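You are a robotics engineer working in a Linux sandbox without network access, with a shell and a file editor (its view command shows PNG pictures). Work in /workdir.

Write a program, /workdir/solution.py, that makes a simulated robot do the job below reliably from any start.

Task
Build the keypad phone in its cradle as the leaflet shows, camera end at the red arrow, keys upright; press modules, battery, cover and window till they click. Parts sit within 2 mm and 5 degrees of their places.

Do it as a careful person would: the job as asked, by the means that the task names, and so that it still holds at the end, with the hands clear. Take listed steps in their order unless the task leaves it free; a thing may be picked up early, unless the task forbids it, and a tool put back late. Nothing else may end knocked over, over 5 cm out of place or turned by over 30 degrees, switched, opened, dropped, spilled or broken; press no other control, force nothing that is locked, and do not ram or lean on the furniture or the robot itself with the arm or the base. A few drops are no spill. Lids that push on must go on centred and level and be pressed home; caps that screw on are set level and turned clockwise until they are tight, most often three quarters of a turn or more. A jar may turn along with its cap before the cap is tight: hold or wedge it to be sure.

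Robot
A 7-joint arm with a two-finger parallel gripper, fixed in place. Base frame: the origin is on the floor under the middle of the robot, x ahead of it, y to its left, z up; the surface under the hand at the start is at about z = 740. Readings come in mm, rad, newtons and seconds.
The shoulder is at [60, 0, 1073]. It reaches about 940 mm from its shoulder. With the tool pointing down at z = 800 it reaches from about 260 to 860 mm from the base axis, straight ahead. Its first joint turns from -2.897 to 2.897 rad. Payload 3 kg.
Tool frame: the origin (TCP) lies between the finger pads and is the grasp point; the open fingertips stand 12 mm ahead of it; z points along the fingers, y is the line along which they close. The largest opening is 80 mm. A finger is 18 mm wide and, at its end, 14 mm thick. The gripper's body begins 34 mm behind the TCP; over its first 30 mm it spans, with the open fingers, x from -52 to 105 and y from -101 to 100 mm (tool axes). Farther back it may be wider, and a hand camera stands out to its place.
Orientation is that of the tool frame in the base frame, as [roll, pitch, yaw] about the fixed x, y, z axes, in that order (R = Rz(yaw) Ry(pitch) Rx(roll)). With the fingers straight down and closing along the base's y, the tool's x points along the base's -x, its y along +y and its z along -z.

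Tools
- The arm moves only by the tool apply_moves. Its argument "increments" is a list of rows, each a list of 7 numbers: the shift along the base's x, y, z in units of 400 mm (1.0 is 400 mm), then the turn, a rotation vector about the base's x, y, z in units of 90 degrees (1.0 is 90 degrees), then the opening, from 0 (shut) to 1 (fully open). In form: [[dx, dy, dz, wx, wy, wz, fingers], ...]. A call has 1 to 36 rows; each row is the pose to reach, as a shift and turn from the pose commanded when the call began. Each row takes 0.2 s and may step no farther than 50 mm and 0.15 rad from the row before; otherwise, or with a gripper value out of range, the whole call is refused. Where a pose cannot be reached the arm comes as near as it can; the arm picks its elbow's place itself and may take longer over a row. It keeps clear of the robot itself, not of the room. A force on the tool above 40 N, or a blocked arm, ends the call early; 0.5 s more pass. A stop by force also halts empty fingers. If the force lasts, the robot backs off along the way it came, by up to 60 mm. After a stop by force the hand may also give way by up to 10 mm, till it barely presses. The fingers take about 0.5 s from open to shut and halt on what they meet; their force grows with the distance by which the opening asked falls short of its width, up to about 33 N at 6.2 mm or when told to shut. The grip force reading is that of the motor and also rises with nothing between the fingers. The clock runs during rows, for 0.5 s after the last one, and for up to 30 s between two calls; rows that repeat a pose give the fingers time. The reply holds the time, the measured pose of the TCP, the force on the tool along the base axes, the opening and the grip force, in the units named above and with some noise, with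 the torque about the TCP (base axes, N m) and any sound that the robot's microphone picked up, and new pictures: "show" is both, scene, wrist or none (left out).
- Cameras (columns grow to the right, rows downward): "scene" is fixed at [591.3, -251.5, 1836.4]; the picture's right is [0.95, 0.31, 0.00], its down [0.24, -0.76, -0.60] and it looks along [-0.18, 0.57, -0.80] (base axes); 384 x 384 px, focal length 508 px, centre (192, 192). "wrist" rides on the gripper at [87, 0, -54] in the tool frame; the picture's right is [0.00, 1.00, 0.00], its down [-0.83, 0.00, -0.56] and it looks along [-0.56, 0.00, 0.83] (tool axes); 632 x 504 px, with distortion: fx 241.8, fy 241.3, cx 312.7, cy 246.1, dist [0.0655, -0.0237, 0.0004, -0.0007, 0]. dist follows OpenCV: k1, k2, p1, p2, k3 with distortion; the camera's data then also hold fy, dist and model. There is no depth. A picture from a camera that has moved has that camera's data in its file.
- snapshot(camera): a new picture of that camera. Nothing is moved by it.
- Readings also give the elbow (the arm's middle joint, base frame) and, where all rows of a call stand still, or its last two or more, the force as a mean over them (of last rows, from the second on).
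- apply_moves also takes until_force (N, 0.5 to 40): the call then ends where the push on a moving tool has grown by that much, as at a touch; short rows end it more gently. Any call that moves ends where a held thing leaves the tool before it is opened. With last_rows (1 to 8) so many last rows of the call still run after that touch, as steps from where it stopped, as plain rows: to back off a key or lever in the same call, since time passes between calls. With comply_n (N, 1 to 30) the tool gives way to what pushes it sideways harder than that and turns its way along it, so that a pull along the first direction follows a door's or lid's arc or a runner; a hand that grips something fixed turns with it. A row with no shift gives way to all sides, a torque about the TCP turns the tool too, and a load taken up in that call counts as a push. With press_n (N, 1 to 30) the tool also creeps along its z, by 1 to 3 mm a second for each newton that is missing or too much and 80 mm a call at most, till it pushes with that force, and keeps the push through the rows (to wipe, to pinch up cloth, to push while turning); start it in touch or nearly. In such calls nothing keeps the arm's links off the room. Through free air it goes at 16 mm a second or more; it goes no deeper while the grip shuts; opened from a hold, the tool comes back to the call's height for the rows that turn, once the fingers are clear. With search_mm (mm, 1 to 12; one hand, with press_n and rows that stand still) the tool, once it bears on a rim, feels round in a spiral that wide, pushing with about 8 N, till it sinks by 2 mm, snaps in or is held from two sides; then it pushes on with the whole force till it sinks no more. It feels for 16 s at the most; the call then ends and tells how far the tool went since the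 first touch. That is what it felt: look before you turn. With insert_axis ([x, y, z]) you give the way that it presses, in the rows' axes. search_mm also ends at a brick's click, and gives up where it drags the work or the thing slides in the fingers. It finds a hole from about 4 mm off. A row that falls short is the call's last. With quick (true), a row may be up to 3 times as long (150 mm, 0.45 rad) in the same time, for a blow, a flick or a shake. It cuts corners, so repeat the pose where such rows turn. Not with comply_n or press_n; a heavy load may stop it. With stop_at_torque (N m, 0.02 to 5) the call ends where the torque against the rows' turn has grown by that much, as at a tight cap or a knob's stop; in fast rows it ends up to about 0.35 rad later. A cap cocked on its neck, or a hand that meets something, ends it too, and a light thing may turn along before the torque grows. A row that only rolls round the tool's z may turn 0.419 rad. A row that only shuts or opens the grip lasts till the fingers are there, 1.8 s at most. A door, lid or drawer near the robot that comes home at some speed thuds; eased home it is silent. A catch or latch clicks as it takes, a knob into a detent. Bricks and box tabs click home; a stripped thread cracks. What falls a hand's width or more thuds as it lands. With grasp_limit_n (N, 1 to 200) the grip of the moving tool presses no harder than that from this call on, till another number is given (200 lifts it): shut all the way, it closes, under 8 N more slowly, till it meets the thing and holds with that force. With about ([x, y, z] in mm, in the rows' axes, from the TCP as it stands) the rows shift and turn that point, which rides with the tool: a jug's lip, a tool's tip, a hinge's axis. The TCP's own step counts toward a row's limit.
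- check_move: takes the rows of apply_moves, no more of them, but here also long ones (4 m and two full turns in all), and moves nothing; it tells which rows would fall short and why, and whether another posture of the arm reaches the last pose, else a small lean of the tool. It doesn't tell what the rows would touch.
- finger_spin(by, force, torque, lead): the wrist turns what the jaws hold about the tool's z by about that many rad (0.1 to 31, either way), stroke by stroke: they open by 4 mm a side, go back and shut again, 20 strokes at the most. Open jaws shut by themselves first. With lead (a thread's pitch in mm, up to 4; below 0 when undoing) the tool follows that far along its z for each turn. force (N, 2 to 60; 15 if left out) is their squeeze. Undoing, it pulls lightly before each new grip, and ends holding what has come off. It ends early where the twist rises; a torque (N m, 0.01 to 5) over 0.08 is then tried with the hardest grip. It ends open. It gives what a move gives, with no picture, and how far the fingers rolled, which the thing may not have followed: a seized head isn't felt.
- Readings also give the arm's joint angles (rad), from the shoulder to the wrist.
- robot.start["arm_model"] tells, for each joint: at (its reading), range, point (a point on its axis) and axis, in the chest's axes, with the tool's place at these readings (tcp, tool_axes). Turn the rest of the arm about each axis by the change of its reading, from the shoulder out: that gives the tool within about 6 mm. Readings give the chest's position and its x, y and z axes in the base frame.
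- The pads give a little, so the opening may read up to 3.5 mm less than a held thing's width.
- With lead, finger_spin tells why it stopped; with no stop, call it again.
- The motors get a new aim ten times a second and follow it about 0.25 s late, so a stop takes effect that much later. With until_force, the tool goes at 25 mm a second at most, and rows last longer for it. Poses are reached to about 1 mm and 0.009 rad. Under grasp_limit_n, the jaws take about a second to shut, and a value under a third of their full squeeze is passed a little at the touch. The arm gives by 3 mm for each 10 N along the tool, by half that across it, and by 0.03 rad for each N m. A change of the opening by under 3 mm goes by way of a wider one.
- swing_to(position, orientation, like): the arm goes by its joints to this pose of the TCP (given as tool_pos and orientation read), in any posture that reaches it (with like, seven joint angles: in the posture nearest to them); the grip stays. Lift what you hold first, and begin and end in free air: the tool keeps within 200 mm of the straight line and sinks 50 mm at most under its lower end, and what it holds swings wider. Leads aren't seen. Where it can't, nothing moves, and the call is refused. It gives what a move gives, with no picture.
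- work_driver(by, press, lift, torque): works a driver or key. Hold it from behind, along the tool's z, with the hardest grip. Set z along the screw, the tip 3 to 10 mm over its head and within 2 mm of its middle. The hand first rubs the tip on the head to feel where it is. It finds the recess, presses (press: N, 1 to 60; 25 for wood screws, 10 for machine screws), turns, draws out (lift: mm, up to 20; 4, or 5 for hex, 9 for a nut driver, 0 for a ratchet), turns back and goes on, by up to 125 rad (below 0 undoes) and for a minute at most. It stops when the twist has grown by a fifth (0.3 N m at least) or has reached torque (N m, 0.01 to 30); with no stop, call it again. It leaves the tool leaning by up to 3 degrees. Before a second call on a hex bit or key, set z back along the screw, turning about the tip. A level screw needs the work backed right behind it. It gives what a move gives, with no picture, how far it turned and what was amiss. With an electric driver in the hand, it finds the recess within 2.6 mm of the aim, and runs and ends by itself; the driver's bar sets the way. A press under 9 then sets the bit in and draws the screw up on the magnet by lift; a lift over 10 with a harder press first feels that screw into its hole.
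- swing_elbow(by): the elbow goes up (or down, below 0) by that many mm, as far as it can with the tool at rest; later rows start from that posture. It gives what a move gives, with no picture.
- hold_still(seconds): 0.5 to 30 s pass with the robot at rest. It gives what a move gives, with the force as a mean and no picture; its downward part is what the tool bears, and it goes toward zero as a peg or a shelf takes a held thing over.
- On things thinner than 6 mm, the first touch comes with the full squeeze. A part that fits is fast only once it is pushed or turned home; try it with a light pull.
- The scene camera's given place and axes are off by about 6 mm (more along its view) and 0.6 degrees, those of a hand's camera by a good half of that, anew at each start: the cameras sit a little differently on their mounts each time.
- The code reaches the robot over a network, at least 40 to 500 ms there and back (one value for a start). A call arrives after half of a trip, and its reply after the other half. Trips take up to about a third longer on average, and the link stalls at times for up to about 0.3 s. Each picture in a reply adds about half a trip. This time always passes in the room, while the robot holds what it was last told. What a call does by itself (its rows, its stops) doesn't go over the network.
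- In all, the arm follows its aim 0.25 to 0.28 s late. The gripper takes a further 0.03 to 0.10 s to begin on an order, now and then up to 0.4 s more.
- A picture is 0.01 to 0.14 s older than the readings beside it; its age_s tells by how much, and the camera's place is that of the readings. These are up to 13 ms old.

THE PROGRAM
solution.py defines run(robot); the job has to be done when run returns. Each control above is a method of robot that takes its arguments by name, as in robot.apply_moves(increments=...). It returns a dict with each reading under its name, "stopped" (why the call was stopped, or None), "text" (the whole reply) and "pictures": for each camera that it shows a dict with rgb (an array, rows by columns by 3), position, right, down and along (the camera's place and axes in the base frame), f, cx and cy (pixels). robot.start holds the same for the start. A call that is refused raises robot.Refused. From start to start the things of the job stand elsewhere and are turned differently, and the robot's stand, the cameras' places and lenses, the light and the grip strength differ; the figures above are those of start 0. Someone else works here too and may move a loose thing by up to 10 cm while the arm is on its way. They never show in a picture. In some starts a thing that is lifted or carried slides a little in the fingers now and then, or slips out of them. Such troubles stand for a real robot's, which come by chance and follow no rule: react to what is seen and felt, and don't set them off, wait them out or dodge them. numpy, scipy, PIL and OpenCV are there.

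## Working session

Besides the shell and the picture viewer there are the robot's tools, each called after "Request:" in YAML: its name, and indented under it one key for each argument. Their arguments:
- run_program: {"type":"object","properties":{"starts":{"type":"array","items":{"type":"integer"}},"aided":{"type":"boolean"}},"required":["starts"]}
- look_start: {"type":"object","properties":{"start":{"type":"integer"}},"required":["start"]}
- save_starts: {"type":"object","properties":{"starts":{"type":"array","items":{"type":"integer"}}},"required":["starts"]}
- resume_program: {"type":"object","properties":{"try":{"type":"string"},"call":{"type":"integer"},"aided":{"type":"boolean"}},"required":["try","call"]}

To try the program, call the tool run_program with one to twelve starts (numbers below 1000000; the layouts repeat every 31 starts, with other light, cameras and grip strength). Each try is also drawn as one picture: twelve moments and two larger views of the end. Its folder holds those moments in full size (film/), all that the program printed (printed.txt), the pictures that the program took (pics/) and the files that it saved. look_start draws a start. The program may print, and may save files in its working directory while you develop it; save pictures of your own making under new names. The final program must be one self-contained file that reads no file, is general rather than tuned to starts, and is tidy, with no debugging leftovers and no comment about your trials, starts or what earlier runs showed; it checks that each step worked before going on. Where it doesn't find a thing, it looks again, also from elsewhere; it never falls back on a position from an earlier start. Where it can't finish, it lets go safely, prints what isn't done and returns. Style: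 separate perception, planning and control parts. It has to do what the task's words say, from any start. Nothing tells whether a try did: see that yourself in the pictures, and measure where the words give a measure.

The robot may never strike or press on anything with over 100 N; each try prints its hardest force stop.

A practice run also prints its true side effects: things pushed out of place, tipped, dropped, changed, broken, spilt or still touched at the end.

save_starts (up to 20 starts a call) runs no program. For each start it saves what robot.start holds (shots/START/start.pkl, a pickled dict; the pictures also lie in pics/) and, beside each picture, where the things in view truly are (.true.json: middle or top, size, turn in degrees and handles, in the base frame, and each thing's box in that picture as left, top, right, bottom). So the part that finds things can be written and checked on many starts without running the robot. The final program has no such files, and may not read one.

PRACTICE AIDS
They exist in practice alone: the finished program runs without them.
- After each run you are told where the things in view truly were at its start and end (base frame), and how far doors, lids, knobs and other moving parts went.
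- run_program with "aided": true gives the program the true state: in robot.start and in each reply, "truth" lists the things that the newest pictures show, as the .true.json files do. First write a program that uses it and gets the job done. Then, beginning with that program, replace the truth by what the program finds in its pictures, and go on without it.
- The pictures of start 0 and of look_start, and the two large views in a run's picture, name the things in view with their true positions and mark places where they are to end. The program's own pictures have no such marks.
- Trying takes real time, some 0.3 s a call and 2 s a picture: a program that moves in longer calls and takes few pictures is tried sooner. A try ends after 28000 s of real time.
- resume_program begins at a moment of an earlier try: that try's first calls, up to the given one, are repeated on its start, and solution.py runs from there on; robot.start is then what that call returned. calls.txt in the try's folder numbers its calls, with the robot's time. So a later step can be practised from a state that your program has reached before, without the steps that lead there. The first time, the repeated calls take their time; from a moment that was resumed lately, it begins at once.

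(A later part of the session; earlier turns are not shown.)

```bash
cd /workdir; cat runs/019_start7/log.txt
```

```text
   #10 stopped in row 14: the force on the tool changed by as much as was asked; the commanded pose now lies on the row's line, as far along as the tool got
12/8 identify  board 0.96  keypad 0.92  window 0.92   shell 0.91   cover 0.90  attery 0.89  peaker 0.89  g port 0.86  camera 0.86  keypad 0.82  isplay 0.77   motor 0.68  rpiece 0.65 
12/8 survey [-0.07 3.57 0.39 | -5.3 2.9 -1.6] table 740.14 (488.1 487.1 740.1 y-45.0 t0.0)
13/9 recognise back shell (415.8 621.7 745.9 y123.8 t0.6) -> (415.6 622.1 745.1 y123.4 t0.0) m1.00 T[415.0, 623.0] y123.0 t0 z[745.0, 758.0]
13/9 choose_grip at(0 -0 4.5) yaw-90 lean0 room3.0 True
17/11 grasp True (415.6 622.0 745.1 y123.3 t0.0) gap55.0 m0.98 [-0.16 0.47 0.18 | 1.8 6.5 -1.1]
18/12 slide_in_hand 0.17 [0.03 0.01 -0.07 | 1.0 -1.5 -0.0]
   base radle m0.93 moved -0.18 0.42 -6.7
36/12 bear_down  f4.9/3 z+1.47 side -1.3 -1.3
41/14 inspect [-0.10 -0.11 0.13 | -0.1 0.8 -4.2] m0.97 lift0.16 T[488.0, 488.0] y-45.0 t0 z[752.0, 765.0]
41/14 do back shell True t=115 cpu=45

42/15 recognise camera (215.8 613.7 755.5 y-49.2 t0.0) -> (214.3 615.4 754.1 y-49.1 t0.0) m0.85 T[214.0, 616.0] y-49.0 t0 z[754.0, 759.0]
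42/15 choose_grip at(0 -8 3.0) yaw-90 lean0 room3.0 True
46/17 grasp True (214.2 615.3 754.9 y-48.9 t1.0) gap11.0 m0.72 [-0.04 -0.04 0.57 | 3.0 0.6 3.5]
47/18 slide_in_hand 0.15 [0.01 -0.13 -0.00 | -1.7 -0.9 3.8]
   base shell m0.91 moved 0.13 0.08 0.7
   #56 heard: snap
56/18 bear_down SNAP f0.0/3 z+2.18 side 0.2 -0.0
60/20 inspect [-0.08 0.08 0.33 | -2.9 10.5 -8.4] m0.93 lift0.41 T[523.0, 523.0] y-46.0 t0 z[754.0, 759.0]
60/20 do camera True t=148 cpu=47

61/21 recognise charging port (216.1 521.9 755.1 y-49.1 t0.0) -> (214.8 523.2 754.1 y-49.2 t0.0) m0.98 T[214.0, 524.0] y-49.0 t0 z[754.0, 759.0]
61/21 choose_grip at(0 -0 3.6) yaw-90 lean0 room3.0 True
67/23 grasp True (214.9 523.2 754.1 y-49.1 t0.0) gap26.8 m0.79 [-0.15 -0.17 -0.04 | 0.8 1.1 -6.4]
68/24 slide_in_hand 0.21 [0.00 0.16 0.01 | -0.1 -2.5 3.1]
   base shell m0.88 moved 0.06 0.07 0.4
75/24 bear_down  f4.6/3 z+4.36 side -1.0 -1.0
   base shell m0.97 moved 0.09 -0.47 -0.9
80/26 inspect [-0.01 -0.20 1.95 | -131.6 -0.7 -13.9] m0.92 lift2.56 T[450.0, 450.0] y-46.0 t0 z[755.0, 760.0]
   #88 heard: snap
88/26 bear_down SNAP f0.1/12 z+0.40 side 0.1 0.0
   base shell m0.95 moved -0.10 0.32 -1.1
92/28 inspect [0.06 -0.35 1.16 | -67.4 -8.2 -13.2] m0.92 lift1.58 T[451.0, 451.0] y-46.0 t0 z[754.0, 759.0]
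92/28 do charging port True t=201 cpu=49

93/29 recognise loudspeaker (260.8 561.6 754.6 y-48.8 t0.0) -> (260.2 562.5 754.1 y-49.4 t0.0) m0.86 T[260.0, 563.0] y-49.0 t0 z[754.0, 759.0]
93/29 choose_grip at(0 0 3.6) yaw-0 lean0 room3.0 True
97/31 grasp True (260.0 561.9 755.3 y-49.8 t2.9) gap14.2 m0.97 [-0.50 -0.13 0.37 | -4.5 24.3 -1.0]
98/32 slide_in_hand 0.13 [0.01 -0.02 -0.02 | -1.4 4.0 -4.8]
   base shell m0.93 moved -0.04 0.05 0.8
   #106 heard: snap / stopped in row 3: the held thing left the tool; the commanded pose is now the measured one
106/32 bear_down SNAP f2.2/3 z+2.94 side -0.6 -0.5
   base shell m0.95 moved -0.19 -0.61 0.1
111/34 inspect [-0.08 0.03 0.09 | -9.6 -18.1 6.0] m0.88 lift0.39 T[508.0, 508.0] y-45.0 t0 z[754.0, 759.0]
111/34 do loudspeaker True t=239 cpu=51

112/35 recognise vibration motor (169.2 574.7 753.6 y-45.4 t0.0) -> (169.2 576.3 754.1 y-48.4 t0.0) m0.98 T[169.0, 577.0] y-49.0 t0 z[754.0, 759.0]
112/35 choose_grip at(0 -0 3.0) yaw-90 lean0 room3.0 True
118/37 grasp True (169.3 576.3 754.1 y-48.7 t0.0) gap14.5 m0.59 [-0.07 0.80 -0.08 | -7.2 6.8 -9.0]
119/38 slide_in_hand 0.64 [-0.05 0.59 0.01 | -2.1 -1.1 6.0]
   base shell m0.83 moved 0.14 0.02 1.7
   #129 heard: snap
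129/38 bear_down SNAP f2.1/3 z+0.60 side 3.5 3.0
134/40 inspect [0.01 0.03 0.11 | -37.7 -1.4 0.9] m0.98 lift0.28 T[495.0, 496.0] y-45.0 t0 z[754.0, 759.0]
134/40 do vibration motor True t=279 cpu=53

135/41 recognise battery (287.8 485.1 755.3 y-49.0 t0.0) -> (286.6 485.9 754.1 y-49.2 t0.0) m0.97 T[286.0, 486.0] y-49.0 t0 z[754.0, 759.0]
135/41 choose_grip at(0 0 3.8) yaw-0 lean0 room3.0 True
140/43 grasp True (286.3 485.6 754.5 y-49.2 t0.6) gap44.8 m0.96 [0.25 -0.20 0.09 | -2.4 11.5 0.9]
141/44 slide_in_hand 0.07 [0.02 -0.00 0.03 | 0.0 -2.0 0.6]
   base shell m0.88 moved -0.19 -0.09 -2.9
149/44 bear_down  f4.9/3 z+2.28 side -1.0 -0.6
154/46 inspect [-0.03 0.11 1.59 | -2.0 1.4 -5.3] m0.87 lift1.66 T[473.0, 473.0] y-45.0 t0 z[755.0, 761.0]
   #159 heard: snap
159/46 bear_down SNAP f-0.1/12 z+1.61 side -0.1 -0.3
163/48 inspect [0.01 0.05 0.35 | -5.9 -4.0 -4.3] m0.87 lift0.56 T[473.0, 473.0] y-45.0 t0 z[754.0, 759.0]
163/48 do battery True t=331 cpu=56

164/49 recognise main board (336.1 673.0 754.3 y-49.0 t0.1) -> (335.7 673.7 754.1 y-49.3 t0.0) m0.84 T[335.0, 674.0] y-49.0 t0 z[754.0, 758.0]
164/49 choose_grip at(0 -5 2.6) yaw-90 lean0 room3.0 True
169/51 grasp True (335.7 673.6 754.1 y-49.2 t0.0) gap48.6 m0.73 [-0.09 -0.21 0.26 | -3.9 1.8 1.1]
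170/52 slide_in_hand 0.26 [0.01 0.12 -0.13 | 1.5 0.8 -0.0]
   base shell m0.94 moved 0.00 -0.05 0.2
181/52 settle FAILED [0.04 0.10 0.48 | 1.0 2.4 -1.3]
193/52 bear_down  f4.0/3 z+0.92 side -0.7 -0.4
   base shell m0.86 moved -0.12 0.50 0.6
198/54 inspect [-0.45 -0.20 0.22 | -0.3 -2.4 -1.3] m0.67 lift0.30 T[487.0, 488.0] y-45.0 t0 z[760.0, 763.0]
198/54 do main board True t=382 cpu=59

199/55 recognise earpiece (652.2 269.6 753.9 y-46.8 t0.0) -> (652.0 270.6 754.1 y-43.4 t0.0) m1.00 T[652.0, 271.0] y-44.0 t0 z[754.0, 759.0]
199/55 choose_grip at(-0 -0 3.0) yaw180 lean0 room3.0 True
203/57 grasp True (651.7 270.6 755.6 y-42.9 t3.0) gap5.0 m0.92 [1.17 0.15 0.33 | -0.3 -4.7 2.5]
204/58 slide_in_hand 1.65 [1.63 -0.09 0.02 | 0.2 -1.5 4.0]
204/58 choose_spot (464.4 591.7 745.1 y-135.0 t0.0)
214/58 bear_down  f4.5/2 z+3.41 side -0.8 -0.7
218/59 recognise earpiece (463.3 592.6 743.6 y-135.1 t0.2) -> (463.6 593.7 745.1 y-135.0 t0.0) m1.00 T[463.0, 594.0] y-135.0 t0 z[745.0, 750.0]
218/59 choose_grip at(0 0 3.0) yaw-0 lean0 room3.0 True
223/61 grasp True (463.6 593.7 745.1 y-135.2 t0.0) gap5.0 m0.88 [-0.98 -0.09 0.25 | -1.9 0.5 -0.4]
224/62 slide_in_hand 1.89 [-1.87 -0.09 0.03 | 0.2 8.2 4.7]
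224/62 choose_spot (464.4 591.7 745.1 y-135.0 t0.0)
234/62 bear_down  f2.6/2 z+2.26 side -0.6 -0.2
238/63 recognise earpiece (464.0 591.7 742.0 y-135.1 t0.2) -> (463.8 591.2 745.1 y-134.8 t0.0) m0.98 T[463.0, 591.0] y-135.0 t0 z[745.0, 750.0]
238/63 choose_grip at(0 0 3.0) yaw-0 lean0 room3.0 True
242/65 grasp True (463.8 591.2 745.1 y-135.0 t0.0) gap5.1 m0.83 [-0.54 -0.15 -0.12 | -0.9 3.3 2.1]
243/66 slide_in_hand 1.92 [-1.92 -0.02 0.03 | 0.0 3.6 0.7]
243/66 choose_spot (464.4 591.7 745.1 y-135.0 t0.0)
255/66 bear_down  f2.2/2 z+2.25 side -0.3 -0.6
259/67 recognise earpiece (464.4 592.2 742.5 y-134.8 t0.2) -> (464.3 591.4 745.1 y-135.5 t0.0) m1.00 T[464.0, 592.0] y-135.0 t0 z[745.0, 750.0]
259/67 choose_grip at(0 0 3.0) yaw-0 lean0 room3.0 True
263/69 grasp True (464.4 591.4 745.1 y-135.6 t0.0) gap4.9 m0.88 [-0.07 -0.07 0.39 | 5.9 4.0 1.3]
264/70 slide_in_hand 1.93 [-1.92 -0.07 0.03 | 0.2 5.5 -2.5]
   base board m0.36 moved -0.12 0.06 -2.1
275/70 bear_down  f4.1/3 z+0.85 side -0.4 -0.6
   #278 stopped in row 3: the held thing left the tool; the commanded pose is now the measured one
   base board m0.75 moved 0.35 0.78 1.0
280/72 inspect [3.26 -0.64 1.19 | -35.8 -50.8 49.2] m0.92 lift1.70 T[528.0, 524.0] y-43.0 t7 z[761.0, 769.0]
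287/72 bear_down  f4.1/2 z+1.94 side -0.3 -0.3
   #288 heard: snap
   base board m0.69 moved 0.20 -0.94 0.1
292/74 inspect [-0.05 -0.06 0.36 | 35.4 17.9 31.5] m0.99 lift0.61 T[525.0, 526.0] y-44.0 t0 z[761.0, 767.0]
   base shell m0.87 moved 0.08 0.29 -0.6
292/74 do earpiece True t=559 cpu=67

293/75 recognise display (605.4 314.8 753.9 y-43.5 t0.1) -> (604.8 315.5 754.9 y-43.5 t0.4) m0.99 T[605.0, 316.0] y-44.0 t0 z[754.0, 760.0]
293/75 choose_grip at(0 -0 3.0) yaw-90 lean0 room3.0 True
298/77 grasp True (605.0 315.5 754.1 y-43.6 t0.0) gap40.6 m0.59 [-0.11 0.09 -0.09 | -12.5 0.8 1.0]
   #299 stopped in row 8: the held thing left the tool; the commanded pose is now the measured one
300/78 bring FAILED hold=False tool (557.4 407.7 784.8 y-134.2 t0.3)
301/79 recognise display (557.4 407.9 754.1 y-44.1 t0.0) -> (565.4 392.7 754.1 y-44.0 t0.0) m1.00 T[565.0, 393.0] y-44.0 t0 z[753.0, 759.0]
301/79 choose_grip at(0 -0 3.0) yaw-90 lean0 room3.0 True
308/81 grasp True (565.6 392.6 753.7 y-44.0 t0.2) gap41.0 m1.00 [-0.09 1.17 0.02 | -2.3 -3.8 -0.0]
309/82 slide_in_hand 0.18 [0.01 -0.12 0.07 | -1.7 1.0 0.5]
   base board m0.50 moved -0.06 0.32 -1.7
   #315 heard: snap
315/82 bear_down SNAP f0.2/3 z+2.07 side 0.1 0.3
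   base board m0.59 moved 0.32 -0.31 4.6
319/84 inspect [-0.02 -0.26 0.51 | -0.3 -1.5 -2.8] m0.83 lift0.55 T[508.0, 508.0] y-45.0 t0 z[761.0, 767.0]
   base shell m0.93 moved 0.06 -0.40 -0.3
   base board m0.59 moved 0.00 -0.00 0.1
319/84 do display True t=607 cpu=72

320/85 recognise call keypad (561.0 246.2 753.6 y-43.3 t0.0) -> (561.0 247.1 754.1 y-43.7 t0.0) m1.00 T[560.0, 247.0] y-44.0 t0 z[754.0, 763.0]
320/85 choose_grip at(0 -0 4.0) yaw-90 lean0 room3.0 True
324/87 grasp True (561.0 247.1 754.1 y-43.7 t0.0) gap41.0 m0.94 [-0.03 -0.57 0.22 | 29.4 3.8 2.8]
325/88 slide_in_hand 0.17 [-0.01 0.13 0.00 | 10.5 0.7 0.4]
   base board m0.72 moved -0.13 -0.01 -0.6
335/88 bear_down  f4.0/3 z+1.41 side -0.6 -0.5
   base board m0.71 moved 0.16 0.51 -1.0
340/90 inspect [-0.27 -0.29 -0.22 | 16.5 5.7 0.7] m0.98 lift0.04 T[486.0, 486.0] y-45.0 t0 z[761.0, 770.0]
340/90 do call keypad True t=642 cpu=75

341/91 recognise number keypad (492.1 312.1 754.2 y-43.6 t0.1) -> (492.1 312.5 754.1 y-43.7 t0.0) m0.99 T[492.0, 313.0] y-44.0 t0 z[754.0, 763.0]
341/91 choose_grip at(0 -0 4.0) yaw-90 lean0 room3.0 True
346/93 grasp True (492.0 312.5 754.7 y-43.6 t0.3) gap41.0 m0.82 [-0.02 0.73 0.06 | 3.7 -4.2 0.6]
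347/94 slide_in_hand 0.09 [-0.01 -0.00 0.04 | -1.7 0.7 -0.0]
   base board m0.65 moved 0.10 0.03 0.6
359/94 bear_down  f3.2/3 z+1.43 side 0.1 0.3
364/96 inspect [-0.20 -0.38 -0.11 | 11.5 2.9 -1.5] m0.99 lift0.21 T[464.0, 464.0] y-45.0 t0 z[761.0, 770.0]
   base shell m0.95 moved 0.09 0.53 1.9
364/96 do number keypad True t=681 cpu=80

365/97 recognise front cover (609.5 435.2 745.5 y-43.6 t0.4) -> (605.4 397.9 745.6 y-47.8 t0.3) m0.95 T[605.0, 398.0] y-48.0 t0 z[745.0, 755.0]
365/97 choose_grip at(0 -0 4.0) yaw-90 lean0 room3.0 True
369/99 grasp True (605.3 397.9 745.9 y-47.8 t0.2) gap55.3 m0.85 [-0.23 -0.07 0.13 | -9.1 2.4 -0.3]
370/100 slide_in_hand 0.43 [0.10 0.13 0.11 | -2.4 -5.4 -0.9]
   base shell m0.95 moved -0.02 0.01 -0.2
   #384 heard: snap
384/100 bear_down SNAP f3.5/3 z+3.33 side -0.6 -0.1
   base shell m0.28 moved 0.00 0.10 3.9
389/102 inspect [0.09 -0.06 1.54 | -0.4 -4.6 -6.6] m0.97 lift1.69 T[488.0, 488.0] y-45.0 t0 z[761.0, 771.0]
   base shell m0.28 moved 0.00 0.00 1.6
   base board m0.00 moved 0.00 0.00 0.0
   base cover m0.52 moved -0.42 0.65 -9.3
389/102 do front cover True t=723 cpu=83

390/103 recognise screen window (689.4 373.3 753.5 y-43.5 t0.1) -> (688.7 373.7 754.1 y-43.6 t0.0) m1.00 T[688.0, 374.0] y-44.0 t0 z[754.0, 756.0]
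390/103 choose_grip at(0 -0 0.4) yaw-90 lean0 room3.0 True
394/105 grasp True (688.6 373.8 754.1 y-43.7 t0.0) gap42.9 m0.97 [-0.11 0.68 -0.12 | 0.3 7.4 -1.2]
395/106 slide_in_hand 0.29 [-0.00 -0.20 0.16 | -1.9 -0.2 0.5]
   base cover m0.52 moved 0.04 0.62 0.4
401/106 bear_down  f3.8/3 z+3.53 side -0.4 -0.3
   base cover m0.39 moved 0.04 -0.13 -4.9
406/108 inspect [0.49 -0.96 2.56 | -2.9 6.1 0.8] m0.93 lift2.75 T[508.0, 508.0] y-45.0 t0 z[771.0, 773.0]
   #412 heard: snap
412/108 bear_down SNAP f0.8/2 z+1.59 side 0.2 0.0
   base cover m0.43 moved 0.03 -0.26 3.6
416/110 inspect [0.46 -0.88 1.54 | 0.2 -3.4 -2.8] m0.93 lift1.62 T[508.0, 508.0] y-45.0 t0 z[770.0, 771.0]
   base shell m0.39 moved -0.08 -0.87 -6.7
   base board m0.00 moved 0.00 0.00 0.0
   base cover m0.50 moved -0.23 0.82 -3.0
416/110 do screen window True t=769 cpu=86
```

```bash
cd /workdir; tail -n +60 runs/019_start3/log.txt | cut -c1-220 | head -90
```

```text
153/44 grasp True (201.5 617.5 754.2 y-37.4 t0.0) gap14.4 m1.00 [-0.46 1.23 0.11 | 16.8 3.3 -10.9]
154/45 slide_in_hand 0.33 [-0.01 0.30 0.01 | 2.3 -0.2 3.4]
   base shell m0.92 moved -0.01 -0.07 -0.5
   #168 heard: snap
168/45 bear_down SNAP f1.1/3 z+1.39 side 1.7 1.9
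   base shell m0.96 moved 0.64 -0.21 1.8
172/47 inspect [0.04 -0.09 0.42 | -25.0 -5.3 1.7] m0.99 lift0.56 T[496.0, 566.0] y-45.0 t0 z[754.0, 759.0]
172/47 do vibration motor True t=381 cpu=57

173/48 recognise battery (334.5 551.9 754.4 y-37.7 t0.0) -> (334.3 552.5 754.2 y-37.7 t0.0) m0.98 T[334.0, 552.0] y-38.0 t0 z[754.0, 759.0]
173/48 choose_grip at(0 0 3.8) yaw-0 lean0 room3.0 True
178/50 grasp True (334.2 552.4 754.2 y-37.7 t0.0) gap45.0 m0.95 [-0.08 -0.26 -0.13 | 9.4 -4.4 -3.9]
179/51 slide_in_hand 0.21 [0.05 0.02 0.04 | -0.1 -0.6 5.2]
   base shell m0.92 moved 0.02 -0.05 -0.6
190/51 bear_down  f3.8/3 z+1.86 side -0.2 -1.0
   base shell m0.85 moved -0.76 0.42 0.7
195/53 inspect [0.10 0.21 1.75 | -11.1 -4.5 -10.7] m0.70 lift2.08 T[473.0, 544.0] y-45.0 t0 z[755.0, 761.0]
   #202 heard: snap
202/53 bear_down SNAP f0.7/12 z+1.20 side -0.1 -0.3
206/55 inspect [0.03 0.07 0.65 | -17.8 -5.6 -5.4] m0.87 lift1.15 T[473.0, 544.0] y-45.0 t0 z[754.0, 759.0]
206/55 do battery True t=447 cpu=60

207/56 recognise main board (345.4 745.6 754.8 y-37.6 t0.0) -> (345.6 746.2 754.2 y-37.6 t0.0) m0.90 T[345.0, 746.0] y-38.0 t0 z[754.0, 758.0]
207/56 choose_grip at(0 -20 2.6) yaw-90 lean0 room3.0 True
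213/58 grasp False (345.5 746.1 754.2 y-37.6 t0.0) gap2.0
214/59 recognise main board (345.5 746.1 754.2 y-37.6 t0.0) -> (357.1 738.7 754.2 y-37.1 t0.0) m1.00 T[356.0, 738.0] y-37.0 t0 z[754.0, 758.0]
214/59 choose_grip at(0 -5 2.6) yaw-90 lean0 room3.0 True
218/61 grasp True (357.0 738.7 754.2 y-37.1 t0.0) gap48.7 m0.79 [-0.33 0.49 0.34 | -0.8 0.9 0.3]
219/62 slide_in_hand 0.23 [-0.02 0.05 0.02 | 1.7 -4.2 -0.3]
   base shell m0.93 moved -0.06 -0.01 0.4
233/62 bear_down  f4.5/3 z+1.21 side -0.4 -0.8
   base shell m0.89 moved 0.70 -0.12 2.6
238/64 inspect [0.17 -0.35 0.59 | -1.6 -0.7 -1.0] m0.89 lift0.70 T[488.0, 558.0] y-45.0 t0 z[760.0, 763.0]
   base board m0.77 moved -0.02 0.35 0.5
238/64 do main board True t=515 cpu=66

239/65 recognise earpiece (606.8 332.0 753.5 y-59.5 t0.0) -> (607.2 332.9 754.2 y-57.7 t0.0) m1.00 T[607.0, 332.0] y-58.0 t0 z[754.0, 759.0]
239/65 choose_grip at(0 0 3.0) yaw-0 lean0 room3.0 True
249/67 grasp False (607.0 331.9 755.8 y-58.4 t7.2) gap1.8
250/68 recognise earpiece (607.0 331.9 755.8 y-58.4 t7.2) -> (606.0 331.6 754.2 y-59.2 t0.0) m1.00 T[605.0, 331.0] y-59.0 t0 z[754.0, 759.0]
250/68 choose_grip at(0 0 3.0) yaw-0 lean0 room3.0 True
256/70 grasp True (605.8 331.5 754.2 y-59.8 t0.0) gap4.8 m1.00 [-1.09 -0.59 -0.36 | -0.1 5.4 -0.2]
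257/71 slide_in_hand 0.06 [-0.05 0.00 0.00 | -0.0 1.0 1.8]
   base board m0.68 moved -0.14 -0.57 -1.4
   #265 heard: snap
265/71 bear_down SNAP f1.3/3 z+1.37 side -0.5 0.5
   base board m0.45 moved 0.40 0.60 -3.2
269/73 inspect [0.02 -0.06 0.67 | 3.0 -4.3 4.4] m0.95 lift0.71 T[526.0, 596.0] y-45.0 t0 z[761.0, 767.0]
   base board m0.45 moved 0.00 0.01 -0.0
269/73 do earpiece True t=584 cpu=68

270/74 recognise display (572.5 387.2 753.6 y-57.7 t0.1) -> (572.3 387.8 754.2 y-57.5 t0.0) m0.95 T[572.0, 387.0] y-58.0 t0 z[754.0, 760.0]
270/74 choose_grip at(0 -0 3.0) yaw-90 lean0 room3.0 True
274/76 grasp True (572.2 387.6 754.7 y-57.5 t0.3) gap41.0 m0.93 [-0.33 -1.45 -0.05 | 3.9 -0.0 -0.1]
275/77 slide_in_hand 0.21 [-0.01 0.10 -0.02 | 3.5 -4.1 -0.9]
   base board m0.42 moved 0.00 0.14 0.6
   #285 heard: snap
285/77 bear_down SNAP f2.3/3 z+1.48 side -0.7 0.1
   base board m0.80 moved 0.07 0.58 3.1
290/79 inspect [-0.02 -0.15 0.10 | 4.6 0.6 -4.3] m0.80 lift0.20 T[509.0, 579.0] y-45.0 t0 z[761.0, 767.0]
290/79 do display True t=624 cpu=72

291/80 recognise call keypad (513.2 331.7 754.2 y-57.6 t0.0) -> (512.7 332.0 754.2 y-57.5 t0.0) m1.00 T[512.0, 331.0] y-58.0 t0 z[754.0, 763.0]
291/80 choose_grip at(0 -0 4.0) yaw-90 lean0 room3.0 True
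296/82 grasp True (512.9 332.0 753.8 y-57.4 t0.8) gap41.4 m0.65 [-0.41 2.40 -0.06 | 11.1 -2.4 10.7]
297/83 slide_in_hand 0.79 [0.11 0.59 0.05 | 36.1 -3.9 -5.2]
   base board m0.66 moved -0.00 -0.06 -1.4
310/83 bear_down  f-0.1/3 z-0.00 side -0.3 0.1
   base board m0.58 moved -0.01 -0.13 2.6
314/85 inspect [0.11 -2.50 0.47 | 11.5 10.7 -7.5] m0.96 lift0.80 T[486.0, 555.0] y-46.0 t0 z[761.0, 770.0]
   not seated call keypad [0.11 -2.50 0.47 | 11.5 10.7 -7.5] m0.96 lift0.80
323/85 bear_down  f4.7/2 z+0.30 side -1.1 -0.7
325/85 wiggle f5.0
325/85 bear_down  f5.0/4 z+0.10 side -1.6 0.2
   base board m0.56 moved 0.10 -0.22 -0.0
328/87 inspect [0.38 -0.46 0.16 | 15.0 -0.0 0.5] m0.97 lift0.28 T[487.0, 556.0] y-45.0 t0 z[761.0, 770.0]
   not seated main board [0.36 0.25 0.60 | -8.9 -1.9 2.5] m0.74 lift1.18
   base shell m0.88 moved 0.03 0.33 0.1
328/87 do call keypad True t=696 cpu=75

   base shell m0.86 moved 0.00 -0.41 1.1
330/89 inspect [0.31 0.23 0.51 | -7.4 -7.7 1.4] m0.76 lift1.15 T[489.0, 558.0] y-45.0 t0 z[760.0, 763.0]
   not seated main board [0.31 0.23 0.51 | -7.4 -7.7 1.4] m0.76 lift1.15
332/89 bear_down  f5.7/5 z+7.25 side -1.0 0.4
335/91 inspect [0.29 -0.37 0.58 | -5.8 -11.0 0.1] m0.70 lift1.20 T[488.0, 558.0] y-45.0 t0 z[760.0, 763.0]
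   not seated main board [0.29 -0.37 0.58 | -5.8 -11.0 0.1] m0.70 lift1.20
337/91 bear_down  f3.3/2 z+7.02 side 0.4 1.1
339/91 wiggle f6.3
339/91 bear_down  f6.3/5 z+7.12 side -1.1 -1.0
342/93 inspect [0.03 -0.04 0.57 | -8.9 -0.4 1.8] m0.72 lift1.10 T[488.0, 558.0] y-45.0 t0 z[760.0, 763.0]
```

```bash
cd /workdir; head -60 runs/019_start3/log.txt | cut -c1-200; echo; grep -n "not seated\|FAILED\|False" runs/019_start1/log.txt | cut -c1-200 | head -40
```

```text
   #10 stopped in row 11: the force on the tool changed by as much as was asked; the commanded pose now lies on the row's line, as far along as the tool got
12/8 identify keypad 0.94   board 0.93   shell 0.92  camera 0.90  peaker 0.90  g port 0.90  attery 0.86   cover 0.85  window 0.80  keypad 0.80  isplay 0.75   motor 0.74  rpiece 0.67 
12/8 survey [-1.91 0.18 -1.72 | -1.5 -4.1 2.1] table 740.24 (488.5 558.9 740.2 y-44.9 t0.0)
13/9 recognise back shell (461.2 681.7 745.4 y123.3 t0.5) -> (461.4 681.8 745.2 y123.1 t0.0) m0.98 T[461.0, 681.0] y123.0 t0 z[745.0, 758.0]
13/9 choose_grip at(-0 0 4.5) yaw90 lean0 room3.0 True
17/11 grasp True (461.3 681.8 745.2 y123.2 t0.0) gap55.1 m0.91 [0.21 0.28 0.32 | 2.4 0.6 -4.4]
18/12 slide_in_hand 0.84 [0.42 0.27 0.09 | 8.1 1.1 -1.0]
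   base radle m0.89 moved 0.10 -0.08 -4.4
31/12 bear_down  f4.2/3 z+1.50 side -0.7 -0.9
   base radle m0.95 moved -0.39 0.82 2.9
36/14 inspect [-0.03 -0.54 0.19 | 2.4 0.7 -6.5] m0.97 lift0.36 T[488.0, 559.0] y-45.0 t0 z[752.0, 765.0]
36/14 do back shell True t=119 cpu=47

37/15 recognise camera (238.5 664.0 755.0 y-38.1 t0.0) -> (238.2 665.1 754.2 y-37.5 t0.0) m0.98 T[237.0, 664.0] y-38.0 t0 z[754.0, 759.0]
37/15 choose_grip at(0 -8 3.0) yaw-90 lean0 room3.0 True
41/17 grasp True (238.2 665.1 754.2 y-37.3 t0.0) gap11.1 m0.72 [-0.27 -0.23 -0.12 | -3.9 -3.1 -4.5]
42/18 slide_in_hand 0.10 [0.00 -0.07 -0.00 | -3.3 -0.4 -4.6]
   base shell m0.95 moved -0.07 -0.08 -0.8
54/18 bear_down  f4.4/3 z+3.46 side -1.2 -0.6
   base shell m0.93 moved -0.22 -0.52 7.1
59/20 inspect [-0.13 -0.06 1.76 | 21.2 21.3 5.5] m0.93 lift2.02 T[522.0, 593.0] y-45.0 t0 z[755.0, 760.0]
   #66 heard: snap
66/20 bear_down SNAP f0.4/12 z+0.91 side -0.2 -0.2
   base shell m0.88 moved 0.32 -0.16 -2.1
70/22 inspect [-0.13 -0.10 0.70 | -2.1 10.3 8.5] m0.96 lift0.78 T[522.0, 593.0] y-45.0 t0 z[754.0, 759.0]
70/22 do camera True t=187 cpu=49

71/23 recognise charging port (257.0 574.1 754.3 y-37.5 t0.0) -> (256.6 574.5 754.2 y-37.7 t0.0) m0.95 T[256.0, 574.0] y-38.0 t0 z[754.0, 759.0]
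71/23 choose_grip at(0 -0 3.6) yaw-90 lean0 room3.0 True
78/25 grasp True (256.7 574.6 754.2 y-37.6 t0.0) gap26.7 m0.79 [-0.34 0.45 -0.10 | -2.2 -0.9 1.3]
79/26 slide_in_hand 0.87 [-0.04 0.78 0.01 | 0.3 0.7 -6.2]
   base shell m0.86 moved 0.11 -0.02 1.3
90/26 bear_down  f4.7/3 z+4.33 side -0.7 -0.7
   base shell m0.97 moved -0.18 1.19 1.3
95/28 inspect [-0.00 -0.57 2.44 | -108.0 7.0 9.9] m0.90 lift3.03 T[451.0, 522.0] y-45.0 t0 z[755.0, 760.0]
   #104 heard: snap
104/28 bear_down SNAP f0.7/12 z+0.28 side -0.2 0.1
   base shell m0.93 moved 0.32 -0.69 0.4
108/30 inspect [-0.06 -0.52 1.48 | -126.2 23.3 18.5] m0.96 lift2.38 T[450.0, 521.0] y-45.0 t0 z[754.0, 759.0]
108/30 do charging port True t=253 cpu=51

109/31 recognise loudspeaker (293.6 621.6 754.3 y-37.6 t0.0) -> (293.2 622.1 754.2 y-37.8 t0.0) m0.99 T[293.0, 621.0] y-38.0 t0 z[754.0, 759.0]
109/31 choose_grip at(0 0 3.6) yaw-0 lean0 room3.0 True
   #114 stopped in row 3: the held thing left the tool; the commanded pose is now the measured one
116/33 grasp False (293.2 621.6 755.1 y-38.1 t3.8) gap4.0
117/34 recognise loudspeaker (293.2 621.6 755.1 y-38.1 t3.8) -> (295.6 624.6 754.2 y-38.1 t0.0) m0.98 T[295.0, 624.0] y-38.0 t0 z[754.0, 759.0]
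117/34 choose_grip at(0 0 3.6) yaw-0 lean0 room3.0 True
122/36 grasp True (295.5 624.2 755.2 y-38.6 t2.3) gap14.2 m0.94 [-0.33 -0.30 0.21 | 1.1 23.3 5.0]
123/37 slide_in_hand 0.14 [-0.02 0.02 -0.01 | 4.3 7.4 1.7]
   base shell m0.84 moved -0.26 -0.04 0.2
131/37 bear_down  f3.9/3 z+2.46 side -0.0 -0.7
136/39 inspect [-0.01 -0.03 2.02 | 21.7 -10.1 -17.8] m0.94 lift2.31 T[508.0, 579.0] y-46.0 t0 z[755.0, 760.0]
   #144 heard: snap
144/39 bear_down SNAP f0.4/12 z+0.49 side -0.1 -0.2
148/41 inspect [-0.01 0.30 0.17 | 20.7 -12.0 -20.0] m0.91 lift0.48 T[508.0, 579.0] y-46.0 t0 z[754.0, 759.0]
148/41 do loudspeaker True t=337 cpu=55

149/42 recognise vibration motor (201.2 616.5 753.1 y-38.0 t0.0) -> (201.4 617.5 754.2 y-37.2 t0.0) m0.98 T[201.0, 617.0] y-38.0 t0 z[754.0, 759.0]
149/42 choose_grip at(0 -0 3.0) yaw-90 lean0 room3.0 True
153/44 grasp True (201.5 617.5 754.2 y-37.4 t0.0) gap14.4 m1.00 [-0.46 1.23 0.11 | 16.8 3.3 -10.9]

109:   not seated main board [0.34 -0.46 0.36 | -11.0 -4.5 -2.8] m0.73 lift1.13
113:   not seated main board [0.16 -0.45 0.56 | -10.6 -3.2 -0.3] m0.73 lift1.28
116:   not seated main board [0.07 -0.39 0.57 | -10.8 1.4 1.1] m0.51 lift1.25
122:   not seated main board [-0.31 -0.39 0.23 | -14.1 4.5 2.7] m0.86 lift1.18
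128:   not seated main board [-0.11 -0.33 0.47 | -10.5 -3.9 -1.5] m0.70 lift1.19
137:   not seated main board [-0.93 0.37 1.18 | 0.7 29.4 -16.9] m0.66 lift1.96
153:   not seated main board [0.11 0.51 0.67 | -10.2 2.3 1.6] m0.87 lift1.34
158:   not seated main board [0.10 0.79 0.59 | -7.5 10.5 1.9] m0.86 lift1.30
163:   not seated main board [-0.13 -0.04 0.70 | -5.2 -11.1 0.0] m0.72 lift1.29
169:   not seated main board [-0.31 -0.40 0.47 | -9.5 -7.3 -0.3] m0.78 lift1.22
175:   not seated main board [0.30 -0.66 -0.22 | -26.2 -16.5 -3.5] m0.62 lift1.76
180:381/106 bring FAILED hold=False tool (414.6 554.6 789.7 y-135.5 t0.5)
185:409/134 do main board False t=945 cpu=109
```

```bash
cd /workdir; grep -v "^   base\|choose_grip" runs/019_start8/log.txt | cut -c1-170 
```

```text
   #10 stopped in row 10: the force on the tool changed by as much as was asked; the commanded pose now lies on the row's line, as far along as the tool got
12/8 identify keypad 0.93  peaker 0.93   board 0.93  camera 0.91   cover 0.89  g port 0.88   shell 0.86  window 0.86  attery 0.85  keypad 0.83  isplay 0.78   motor 0.73  
12/8 survey [-0.54 0.59 -1.70 | 1.4 2.9 -1.8] table 739.97 (418.0 558.8 740.0 y-45.0 t0.0)
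13/9 recognise back shell (374.1 649.3 745.5 y-44.2 t0.7) -> (373.5 649.4 745.0 y-44.3 t0.0) m1.00 T[373.0, 649.0] y-44.0 t0 z[745.0, 758.0]
17/11 grasp True (373.6 649.3 745.0 y-44.3 t0.0) gap55.0 m0.94 [-0.41 0.49 0.33 | 2.3 10.5 -1.7]
18/12 slide_in_hand 0.17 [0.05 -0.06 0.06 | 0.1 2.4 -0.7]
33/12 bear_down  f4.3/3 z+1.38 side -0.5 -1.3
38/14 inspect [-0.35 -0.52 0.03 | 6.3 -9.7 -2.1] m0.98 lift0.69 T[417.0, 559.0] y-45.0 t0 z[752.0, 765.0]
38/14 do back shell True t=102 cpu=44

39/15 recognise camera (179.3 657.4 754.0 y-45.5 t0.0) -> (179.2 657.5 754.0 y-43.8 t0.0) m0.90 T[179.0, 657.0] y-44.0 t0 z[754.0, 759.0]
43/17 grasp True (179.1 657.4 754.6 y-44.1 t0.5) gap11.2 m0.72 [-0.23 -0.54 -0.03 | 3.4 -1.4 -0.7]
44/18 slide_in_hand 0.57 [-0.00 0.52 0.01 | 9.0 2.1 -7.4]
   #58 heard: snap
58/18 bear_down SNAP f0.0/3 z+1.42 side 0.3 -0.1
62/20 inspect [-0.01 0.25 0.19 | 11.4 -5.6 -6.2] m0.93 lift0.29 T[452.0, 593.0] y-44.0 t0 z[754.0, 759.0]
62/20 do camera True t=141 cpu=45

63/21 recognise charging port (187.6 565.6 753.9 y-44.4 t0.0) -> (187.9 566.0 754.0 y-45.9 t0.0) m0.90 T[187.0, 565.0] y-44.0 t0 z[754.0, 759.0]
67/23 grasp True (187.8 565.7 754.0 y-44.0 t0.0) gap27.0 m0.79 [-0.23 -0.45 -0.07 | -1.2 -4.4 15.3]
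68/24 slide_in_hand 0.70 [0.06 0.41 0.01 | 0.1 4.4 -19.3]
81/24 bear_down  f4.7/3 z+4.57 side -0.5 -1.0
86/26 inspect [-0.15 -0.39 2.30 | -86.7 3.3 12.3] m0.90 lift2.74 T[379.0, 521.0] y-45.0 t0 z[755.0, 760.0]
   #93 heard: snap
93/26 bear_down SNAP f0.4/12 z+0.88 side 0.1 -0.2
97/28 inspect [-0.11 -0.10 0.91 | -51.4 18.2 26.3] m0.93 lift1.41 T[379.0, 521.0] y-45.0 t0 z[754.0, 759.0]
97/28 do charging port True t=197 cpu=48

98/29 recognise loudspeaker (229.5 608.7 754.1 y-44.1 t0.0) -> (229.5 608.7 754.0 y-44.2 t0.0) m0.96 T[229.0, 608.0] y-44.0 t0 z[754.0, 759.0]
102/31 grasp True (229.4 608.5 754.6 y-44.3 t3.8) gap14.2 m0.92 [-0.57 -0.34 -0.49 | -9.8 20.1 -1.7]
103/32 slide_in_hand 0.17 [-0.07 0.03 -0.01 | 4.3 7.9 4.0]
113/32 bear_down  f4.3/3 z+2.47 side -0.4 -0.8
118/34 inspect [-0.08 -0.03 1.60 | 36.8 -6.7 -2.8] m0.87 lift1.97 T[438.0, 579.0] y-45.0 t0 z[755.0, 760.0]
   #124 heard: snap
124/34 bear_down SNAP f0.1/12 z+1.54 side 0.1 0.2
128/36 inspect [-0.14 -0.19 0.52 | 8.9 0.7 7.5] m0.93 lift0.60 T[438.0, 579.0] y-45.0 t0 z[754.0, 759.0]
128/36 do loudspeaker True t=254 cpu=50

129/37 recognise vibration motor (136.8 614.3 752.8 y-45.4 t0.0) -> (137.4 614.4 754.0 y-44.5 t0.0) m1.00 T[137.0, 614.0] y-44.0 t0 z[754.0, 759.0]
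137/39 grasp True (137.4 614.5 754.0 y-44.6 t0.0) gap13.9 m0.59 [-0.19 0.64 0.46 | -8.4 3.4 -12.8]
138/40 slide_in_hand 1.34 [-0.05 1.34 0.02 | 9.2 0.5 0.0]
138/40 choose_spot (370.1 615.3 745.0 y-45.1 t0.0)
148/40 bear_down  f2.2/2 z+3.07 side 0.1 -0.2
152/41 recognise vibration motor (370.6 614.7 742.8 y-44.9 t0.1) -> (370.6 614.9 745.0 y-44.1 t0.0) m1.00 T[370.0, 614.0] y-44.0 t0 z[745.0, 750.0]
158/43 grasp True (370.6 614.9 745.0 y-44.1 t0.0) gap13.8 m0.57 [-0.20 0.15 0.09 | -5.8 -2.6 14.7]
159/44 slide_in_hand 0.52 [0.01 -0.49 -0.01 | -12.6 0.9 -3.4]
   #172 heard: snap
172/44 bear_down SNAP f0.3/3 z+1.21 side -0.3 0.2
176/46 inspect [-0.04 -0.19 0.38 | -51.9 6.5 4.3] m1.00 lift0.64 T[425.0, 566.0] y-45.0 t0 z[754.0, 759.0]
176/46 do vibration motor True t=330 cpu=54

177/47 recognise battery (262.2 534.7 754.0 y-44.2 t0.0) -> (262.3 534.8 754.0 y-44.2 t0.0) m0.98 T[262.0, 535.0] y-44.0 t0 z[754.0, 759.0]
182/49 grasp True (262.2 534.8 754.0 y-44.2 t0.0) gap45.0 m0.96 [-0.39 -0.25 0.42 | -0.4 -2.7 -3.9]
183/50 slide_in_hand 0.27 [0.16 -0.02 0.01 | 1.6 3.9 -3.5]
191/50 bear_down  f4.8/3 z+2.38 side -0.3 -0.7
196/52 inspect [-0.07 0.32 1.51 | -23.7 -0.2 3.6] m0.89 lift2.06 T[402.0, 544.0] y-45.0 t0 z[755.0, 761.0]
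   #201 heard: snap
201/52 bear_down SNAP f0.6/12 z+2.03 side -0.2 0.2
205/54 inspect [-0.03 -0.13 0.35 | -10.3 0.2 4.5] m0.88 lift0.59 T[402.0, 544.0] y-45.0 t0 z[754.0, 759.0]
205/54 do battery True t=383 cpu=58

206/55 recognise main board (295.2 726.2 754.2 y-44.2 t0.1) -> (295.3 726.5 754.0 y-44.2 t0.0) m0.93 T[294.0, 726.0] y-44.0 t0 z[754.0, 758.0]
211/57 grasp True (295.3 726.5 754.0 y-44.2 t0.0) gap48.4 m0.76 [-0.28 -0.55 0.60 | -0.7 2.3 -2.8]
212/58 slide_in_hand 0.07 [0.00 0.01 -0.01 | 0.9 -0.4 0.0]
231/58 bear_down  f4.6/3 z+1.56 side -0.5 -1.1
236/60 inspect [0.42 0.02 0.62 | -0.6 -0.6 1.3] m0.88 lift0.67 T[418.0, 558.0] y-45.0 t0 z[760.0, 763.0]
236/60 do main board True t=432 cpu=61

237/61 recognise earpiece (142.5 619.4 753.9 y-42.2 t0.0) -> None T[580.0, 343.0] y-45.0 t0 z[754.0, 759.0]
244/68 identify rpiece 0.73 (580.9 343.6 752.5 y-43.8 t0.0)
245/69 recognise earpiece (580.9 343.6 752.5 y-43.8 t0.0) -> (580.7 343.3 753.4 y-44.0 t3.4) m1.00 T[580.0, 343.0] y-45.0 t0 z[754.0, 759.0]
249/71 grasp True (580.2 343.2 754.2 y-43.2 t2.1) gap15.3 m1.00 [-0.09 -0.43 0.09 | 8.3 -3.7 5.0]
249/71 choose_spot (554.1 439.3 745.0 y-134.9 t0.0)
258/71 bear_down  f2.2/2 z+4.01 side -0.6 -0.3
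262/72 recognise earpiece (554.2 438.8 744.4 y-134.6 t0.1) -> (553.8 439.7 745.0 y-135.1 t0.0) m1.00 T[553.0, 439.0] y-136.0 t0 z[745.0, 750.0]
269/74 grasp True (553.8 439.7 745.0 y-135.2 t0.0) gap4.9 m0.71 [-0.95 -0.12 -0.12 | 3.9 2.4 3.6]
270/75 slide_in_hand 0.02 [0.01 -0.01 -0.00 | 0.2 0.2 1.0]
281/75 settle FAILED [-0.36 0.31 -0.17 | 0.5 2.4 -5.4]
   #286 heard: snap
286/75 bear_down SNAP f0.2/3 z+1.17 side -0.6 0.4
290/77 inspect [0.02 -0.41 0.69 | 11.6 7.7 6.0] m0.93 lift0.78 T[456.0, 596.0] y-45.0 t0 z[761.0, 767.0]
290/77 do earpiece True t=549 cpu=71

291/78 recognise display (534.2 388.4 753.7 y-44.2 t0.1) -> (526.1 374.6 753.6 y-14.1 t19.6) m0.96 T[525.0, 373.0] y-14.0 t19 z[745.0, 767.0]
297/80 grasp True (526.1 374.6 753.6 y-14.1 t19.6) gap41.0 m0.86 [-0.35 -0.68 0.30 | -7.2 17.9 2.6]
297/80 choose_spot (490.1 439.3 745.0 y-45.1 t0.0)
306/80 bear_down  f2.7/2 z+4.04 side 0.1 -0.4
310/81 recognise display (490.9 438.0 744.1 y-44.8 t0.1) -> (490.4 437.7 745.0 y-44.8 t0.0) m1.00 T[490.0, 437.0] y-45.0 t0 z[745.0, 751.0]
314/83 grasp True (490.4 437.8 745.0 y-44.8 t0.0) gap41.2 m0.72 [-0.25 -0.09 0.23 | -19.9 -1.5 -1.1]
315/84 slide_in_hand 0.29 [0.02 -0.18 0.14 | -0.5 2.1 1.7]
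   #325 heard: snap
325/84 bear_down SNAP f2.0/3 z+0.76 side -0.1 -0.3
330/86 inspect [-0.03 -0.26 0.36 | 1.5 -0.2 10.4] m0.80 lift0.39 T[438.0, 579.0] y-44.0 t0 z[761.0, 767.0]
330/86 do display True t=617 cpu=77

331/87 recognise call keypad (488.7 321.0 753.8 y-44.4 t0.0) -> (488.7 321.0 754.0 y-44.4 t0.0) m1.00 T[488.0, 321.0] y-45.0 t0 z[754.0, 763.0]
336/89 grasp True (488.6 321.0 754.0 y-44.4 t0.0) gap41.1 m0.75 [-0.23 1.84 -0.27 | 32.5 6.8 -10.2]
337/90 slide_in_hand 0.77 [-0.06 0.53 0.05 | 36.5 6.3 5.8]
353/90 bear_down  f4.6/3 z+0.41 side -1.2 -1.2
358/92 inspect [-0.24 -2.01 -0.21 | 31.3 3.7 -0.7] m0.99 lift0.12 T[414.0, 555.0] y-45.0 t0 z[761.0, 770.0]
   not seated call keypad [-0.24 -2.01 -0.21 | 31.3 3.7 -0.7] m0.99 lift0.12
367/92 bear_down  f4.7/2 z+0.54 side -0.4 -0.5
369/92 wiggle f4.5
369/92 bear_down  f4.5/4 z+0.74 side -1.9 -0.2
372/94 inspect [0.43 0.12 0.16 | 16.4 -1.2 -3.8] m0.96 lift0.32 T[417.0, 556.0] y-45.0 t0 z[761.0, 770.0]
372/94 do call keypad True t=686 cpu=80

373/95 recognise number keypad (420.9 387.6 754.0 y-44.5 t0.1) -> (420.9 387.5 754.0 y-44.5 t0.0) m1.00 T[420.0, 387.0] y-45.0 t0 z[754.0, 763.0]
378/97 grasp True (420.9 387.6 754.0 y-44.5 t0.0) gap41.2 m0.79 [-0.21 0.54 -0.20 | 8.2 -5.1 0.5]
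379/98 slide_in_hand 0.36 [-0.01 -0.23 0.14 | -4.1 1.4 0.8]
391/98 bear_down  f3.6/3 z+1.07 side 0.5 0.9
396/100 inspect [-0.10 -0.43 0.24 | 5.2 -0.3 -5.0] m0.97 lift0.36 T[394.0, 534.0] y-45.0 t0 z[761.0, 770.0]
396/100 do number keypad True t=725 cpu=85

397/101 recognise front cover (540.1 508.8 745.2 y-44.5 t0.1) -> (539.9 508.8 745.6 y-44.6 t0.1) m0.98 T[539.0, 509.0] y-45.0 t0 z[745.0, 755.0]
405/103 grasp True (540.0 508.9 745.6 y-44.6 t0.2) gap55.3 m0.64 [-0.53 -0.34 -0.34 | -15.8 8.1 4.9]
406/104 slide_in_hand 1.08 [0.43 -0.30 0.12 | -5.3 -9.0 -8.3]
406/104 choose_spot (346.1 623.3 745.0 y-45.1 t0.0)
413/104 bear_down  f2.1/2 z+4.60 side 0.2 0.2
417/105 recognise front cover (346.9 622.5 744.7 y-45.4 t0.2) -> (347.1 622.7 745.6 y-45.8 t0.0) m1.00 T[347.0, 623.0] y-46.0 t0 z[745.0, 755.0]
421/107 grasp True (347.2 622.7 745.8 y-45.8 t0.1) gap55.5 m0.74 [-0.38 -0.13 0.39 | -6.6 -6.0 7.9]
422/108 slide_in_hand 0.81 [0.21 -0.16 0.17 | -1.5 -8.8 -7.1]
   #436 heard: snap
436/108 bear_down SNAP f3.4/3 z+2.55 side -0.0 -0.9
441/110 inspect [-0.57 -0.27 1.48 | 2.8 -7.5 -2.9] m0.92 lift1.87 T[417.0, 559.0] y-45.0 t0 z[761.0, 771.0]
441/110 do front cover True t=798 cpu=90

442/111 recognise screen window (618.8 445.7 753.7 y-44.6 t0.2) -> (618.3 445.9 754.0 y-44.5 t0.0) m1.00 T[618.0, 446.0] y-45.0 t0 z[754.0, 756.0]
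446/113 grasp True (618.3 445.9 754.5 y-44.5 t0.2) gap42.9 m1.00 [-0.25 -0.34 -0.03 | 8.4 -7.1 0.5]
447/114 slide_in_hand 0.23 [-0.01 -0.15 0.12 | -1.5 -0.7 0.1]
455/114 bear_down  f4.2/3 z+3.31 side -0.1 -0.5
   #458 stopped in row 3: the held thing left the tool; the commanded pose is now the measured one
460/116 inspect [0.30 -1.36 2.51 | -1.4 -1.4 -33.3] m0.94 lift2.57 T[436.0, 579.0] y-47.0 t0 z[771.0, 773.0]
   #466 heard: snap
466/116 bear_down SNAP f0.6/2 z+2.17 side 0.3 0.1
470/118 inspect [0.41 -0.95 1.17 | 0.1 -0.5 -23.0] m0.87 lift1.18 T[437.0, 579.0] y-46.0 t0 z[770.0, 771.0]
470/118 do screen window True t=849 cpu=94
```

```bash
cd /workdir; ls runs/019_start7 runs/019_start7/film; cat runs/019_start7/printed.txt | head; tail -5 runs/019_start7/calls.txt | cut -c1-300
```

```text
runs/019_start7:
calls.txt
film
film.png
log.txt
pics
printed.txt
solution.py
state111.pkl
state12.pkl
state134.pkl
state163.pkl
state198.pkl
state292.pkl
state319.pkl
state340.pkl
state364.pkl
state389.pkl
state41.pkl
state416.pkl
state60.pkl
state92.pkl

runs/019_start7/film:
00_0s.png
01_26s.png
02_80s.png
03_120s.png
04_153s.png
05_193s.png
06_245s.png
07_305s.png
08_378s.png
09_523s.png
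10_647s.png
11_771s.png
The phone is assembled.
413 763.8 s apply_moves
414 764.9 s apply_moves
415 766.7 s apply_moves
416 769.0 s apply_moves
417 771.0 s apply_moves
```

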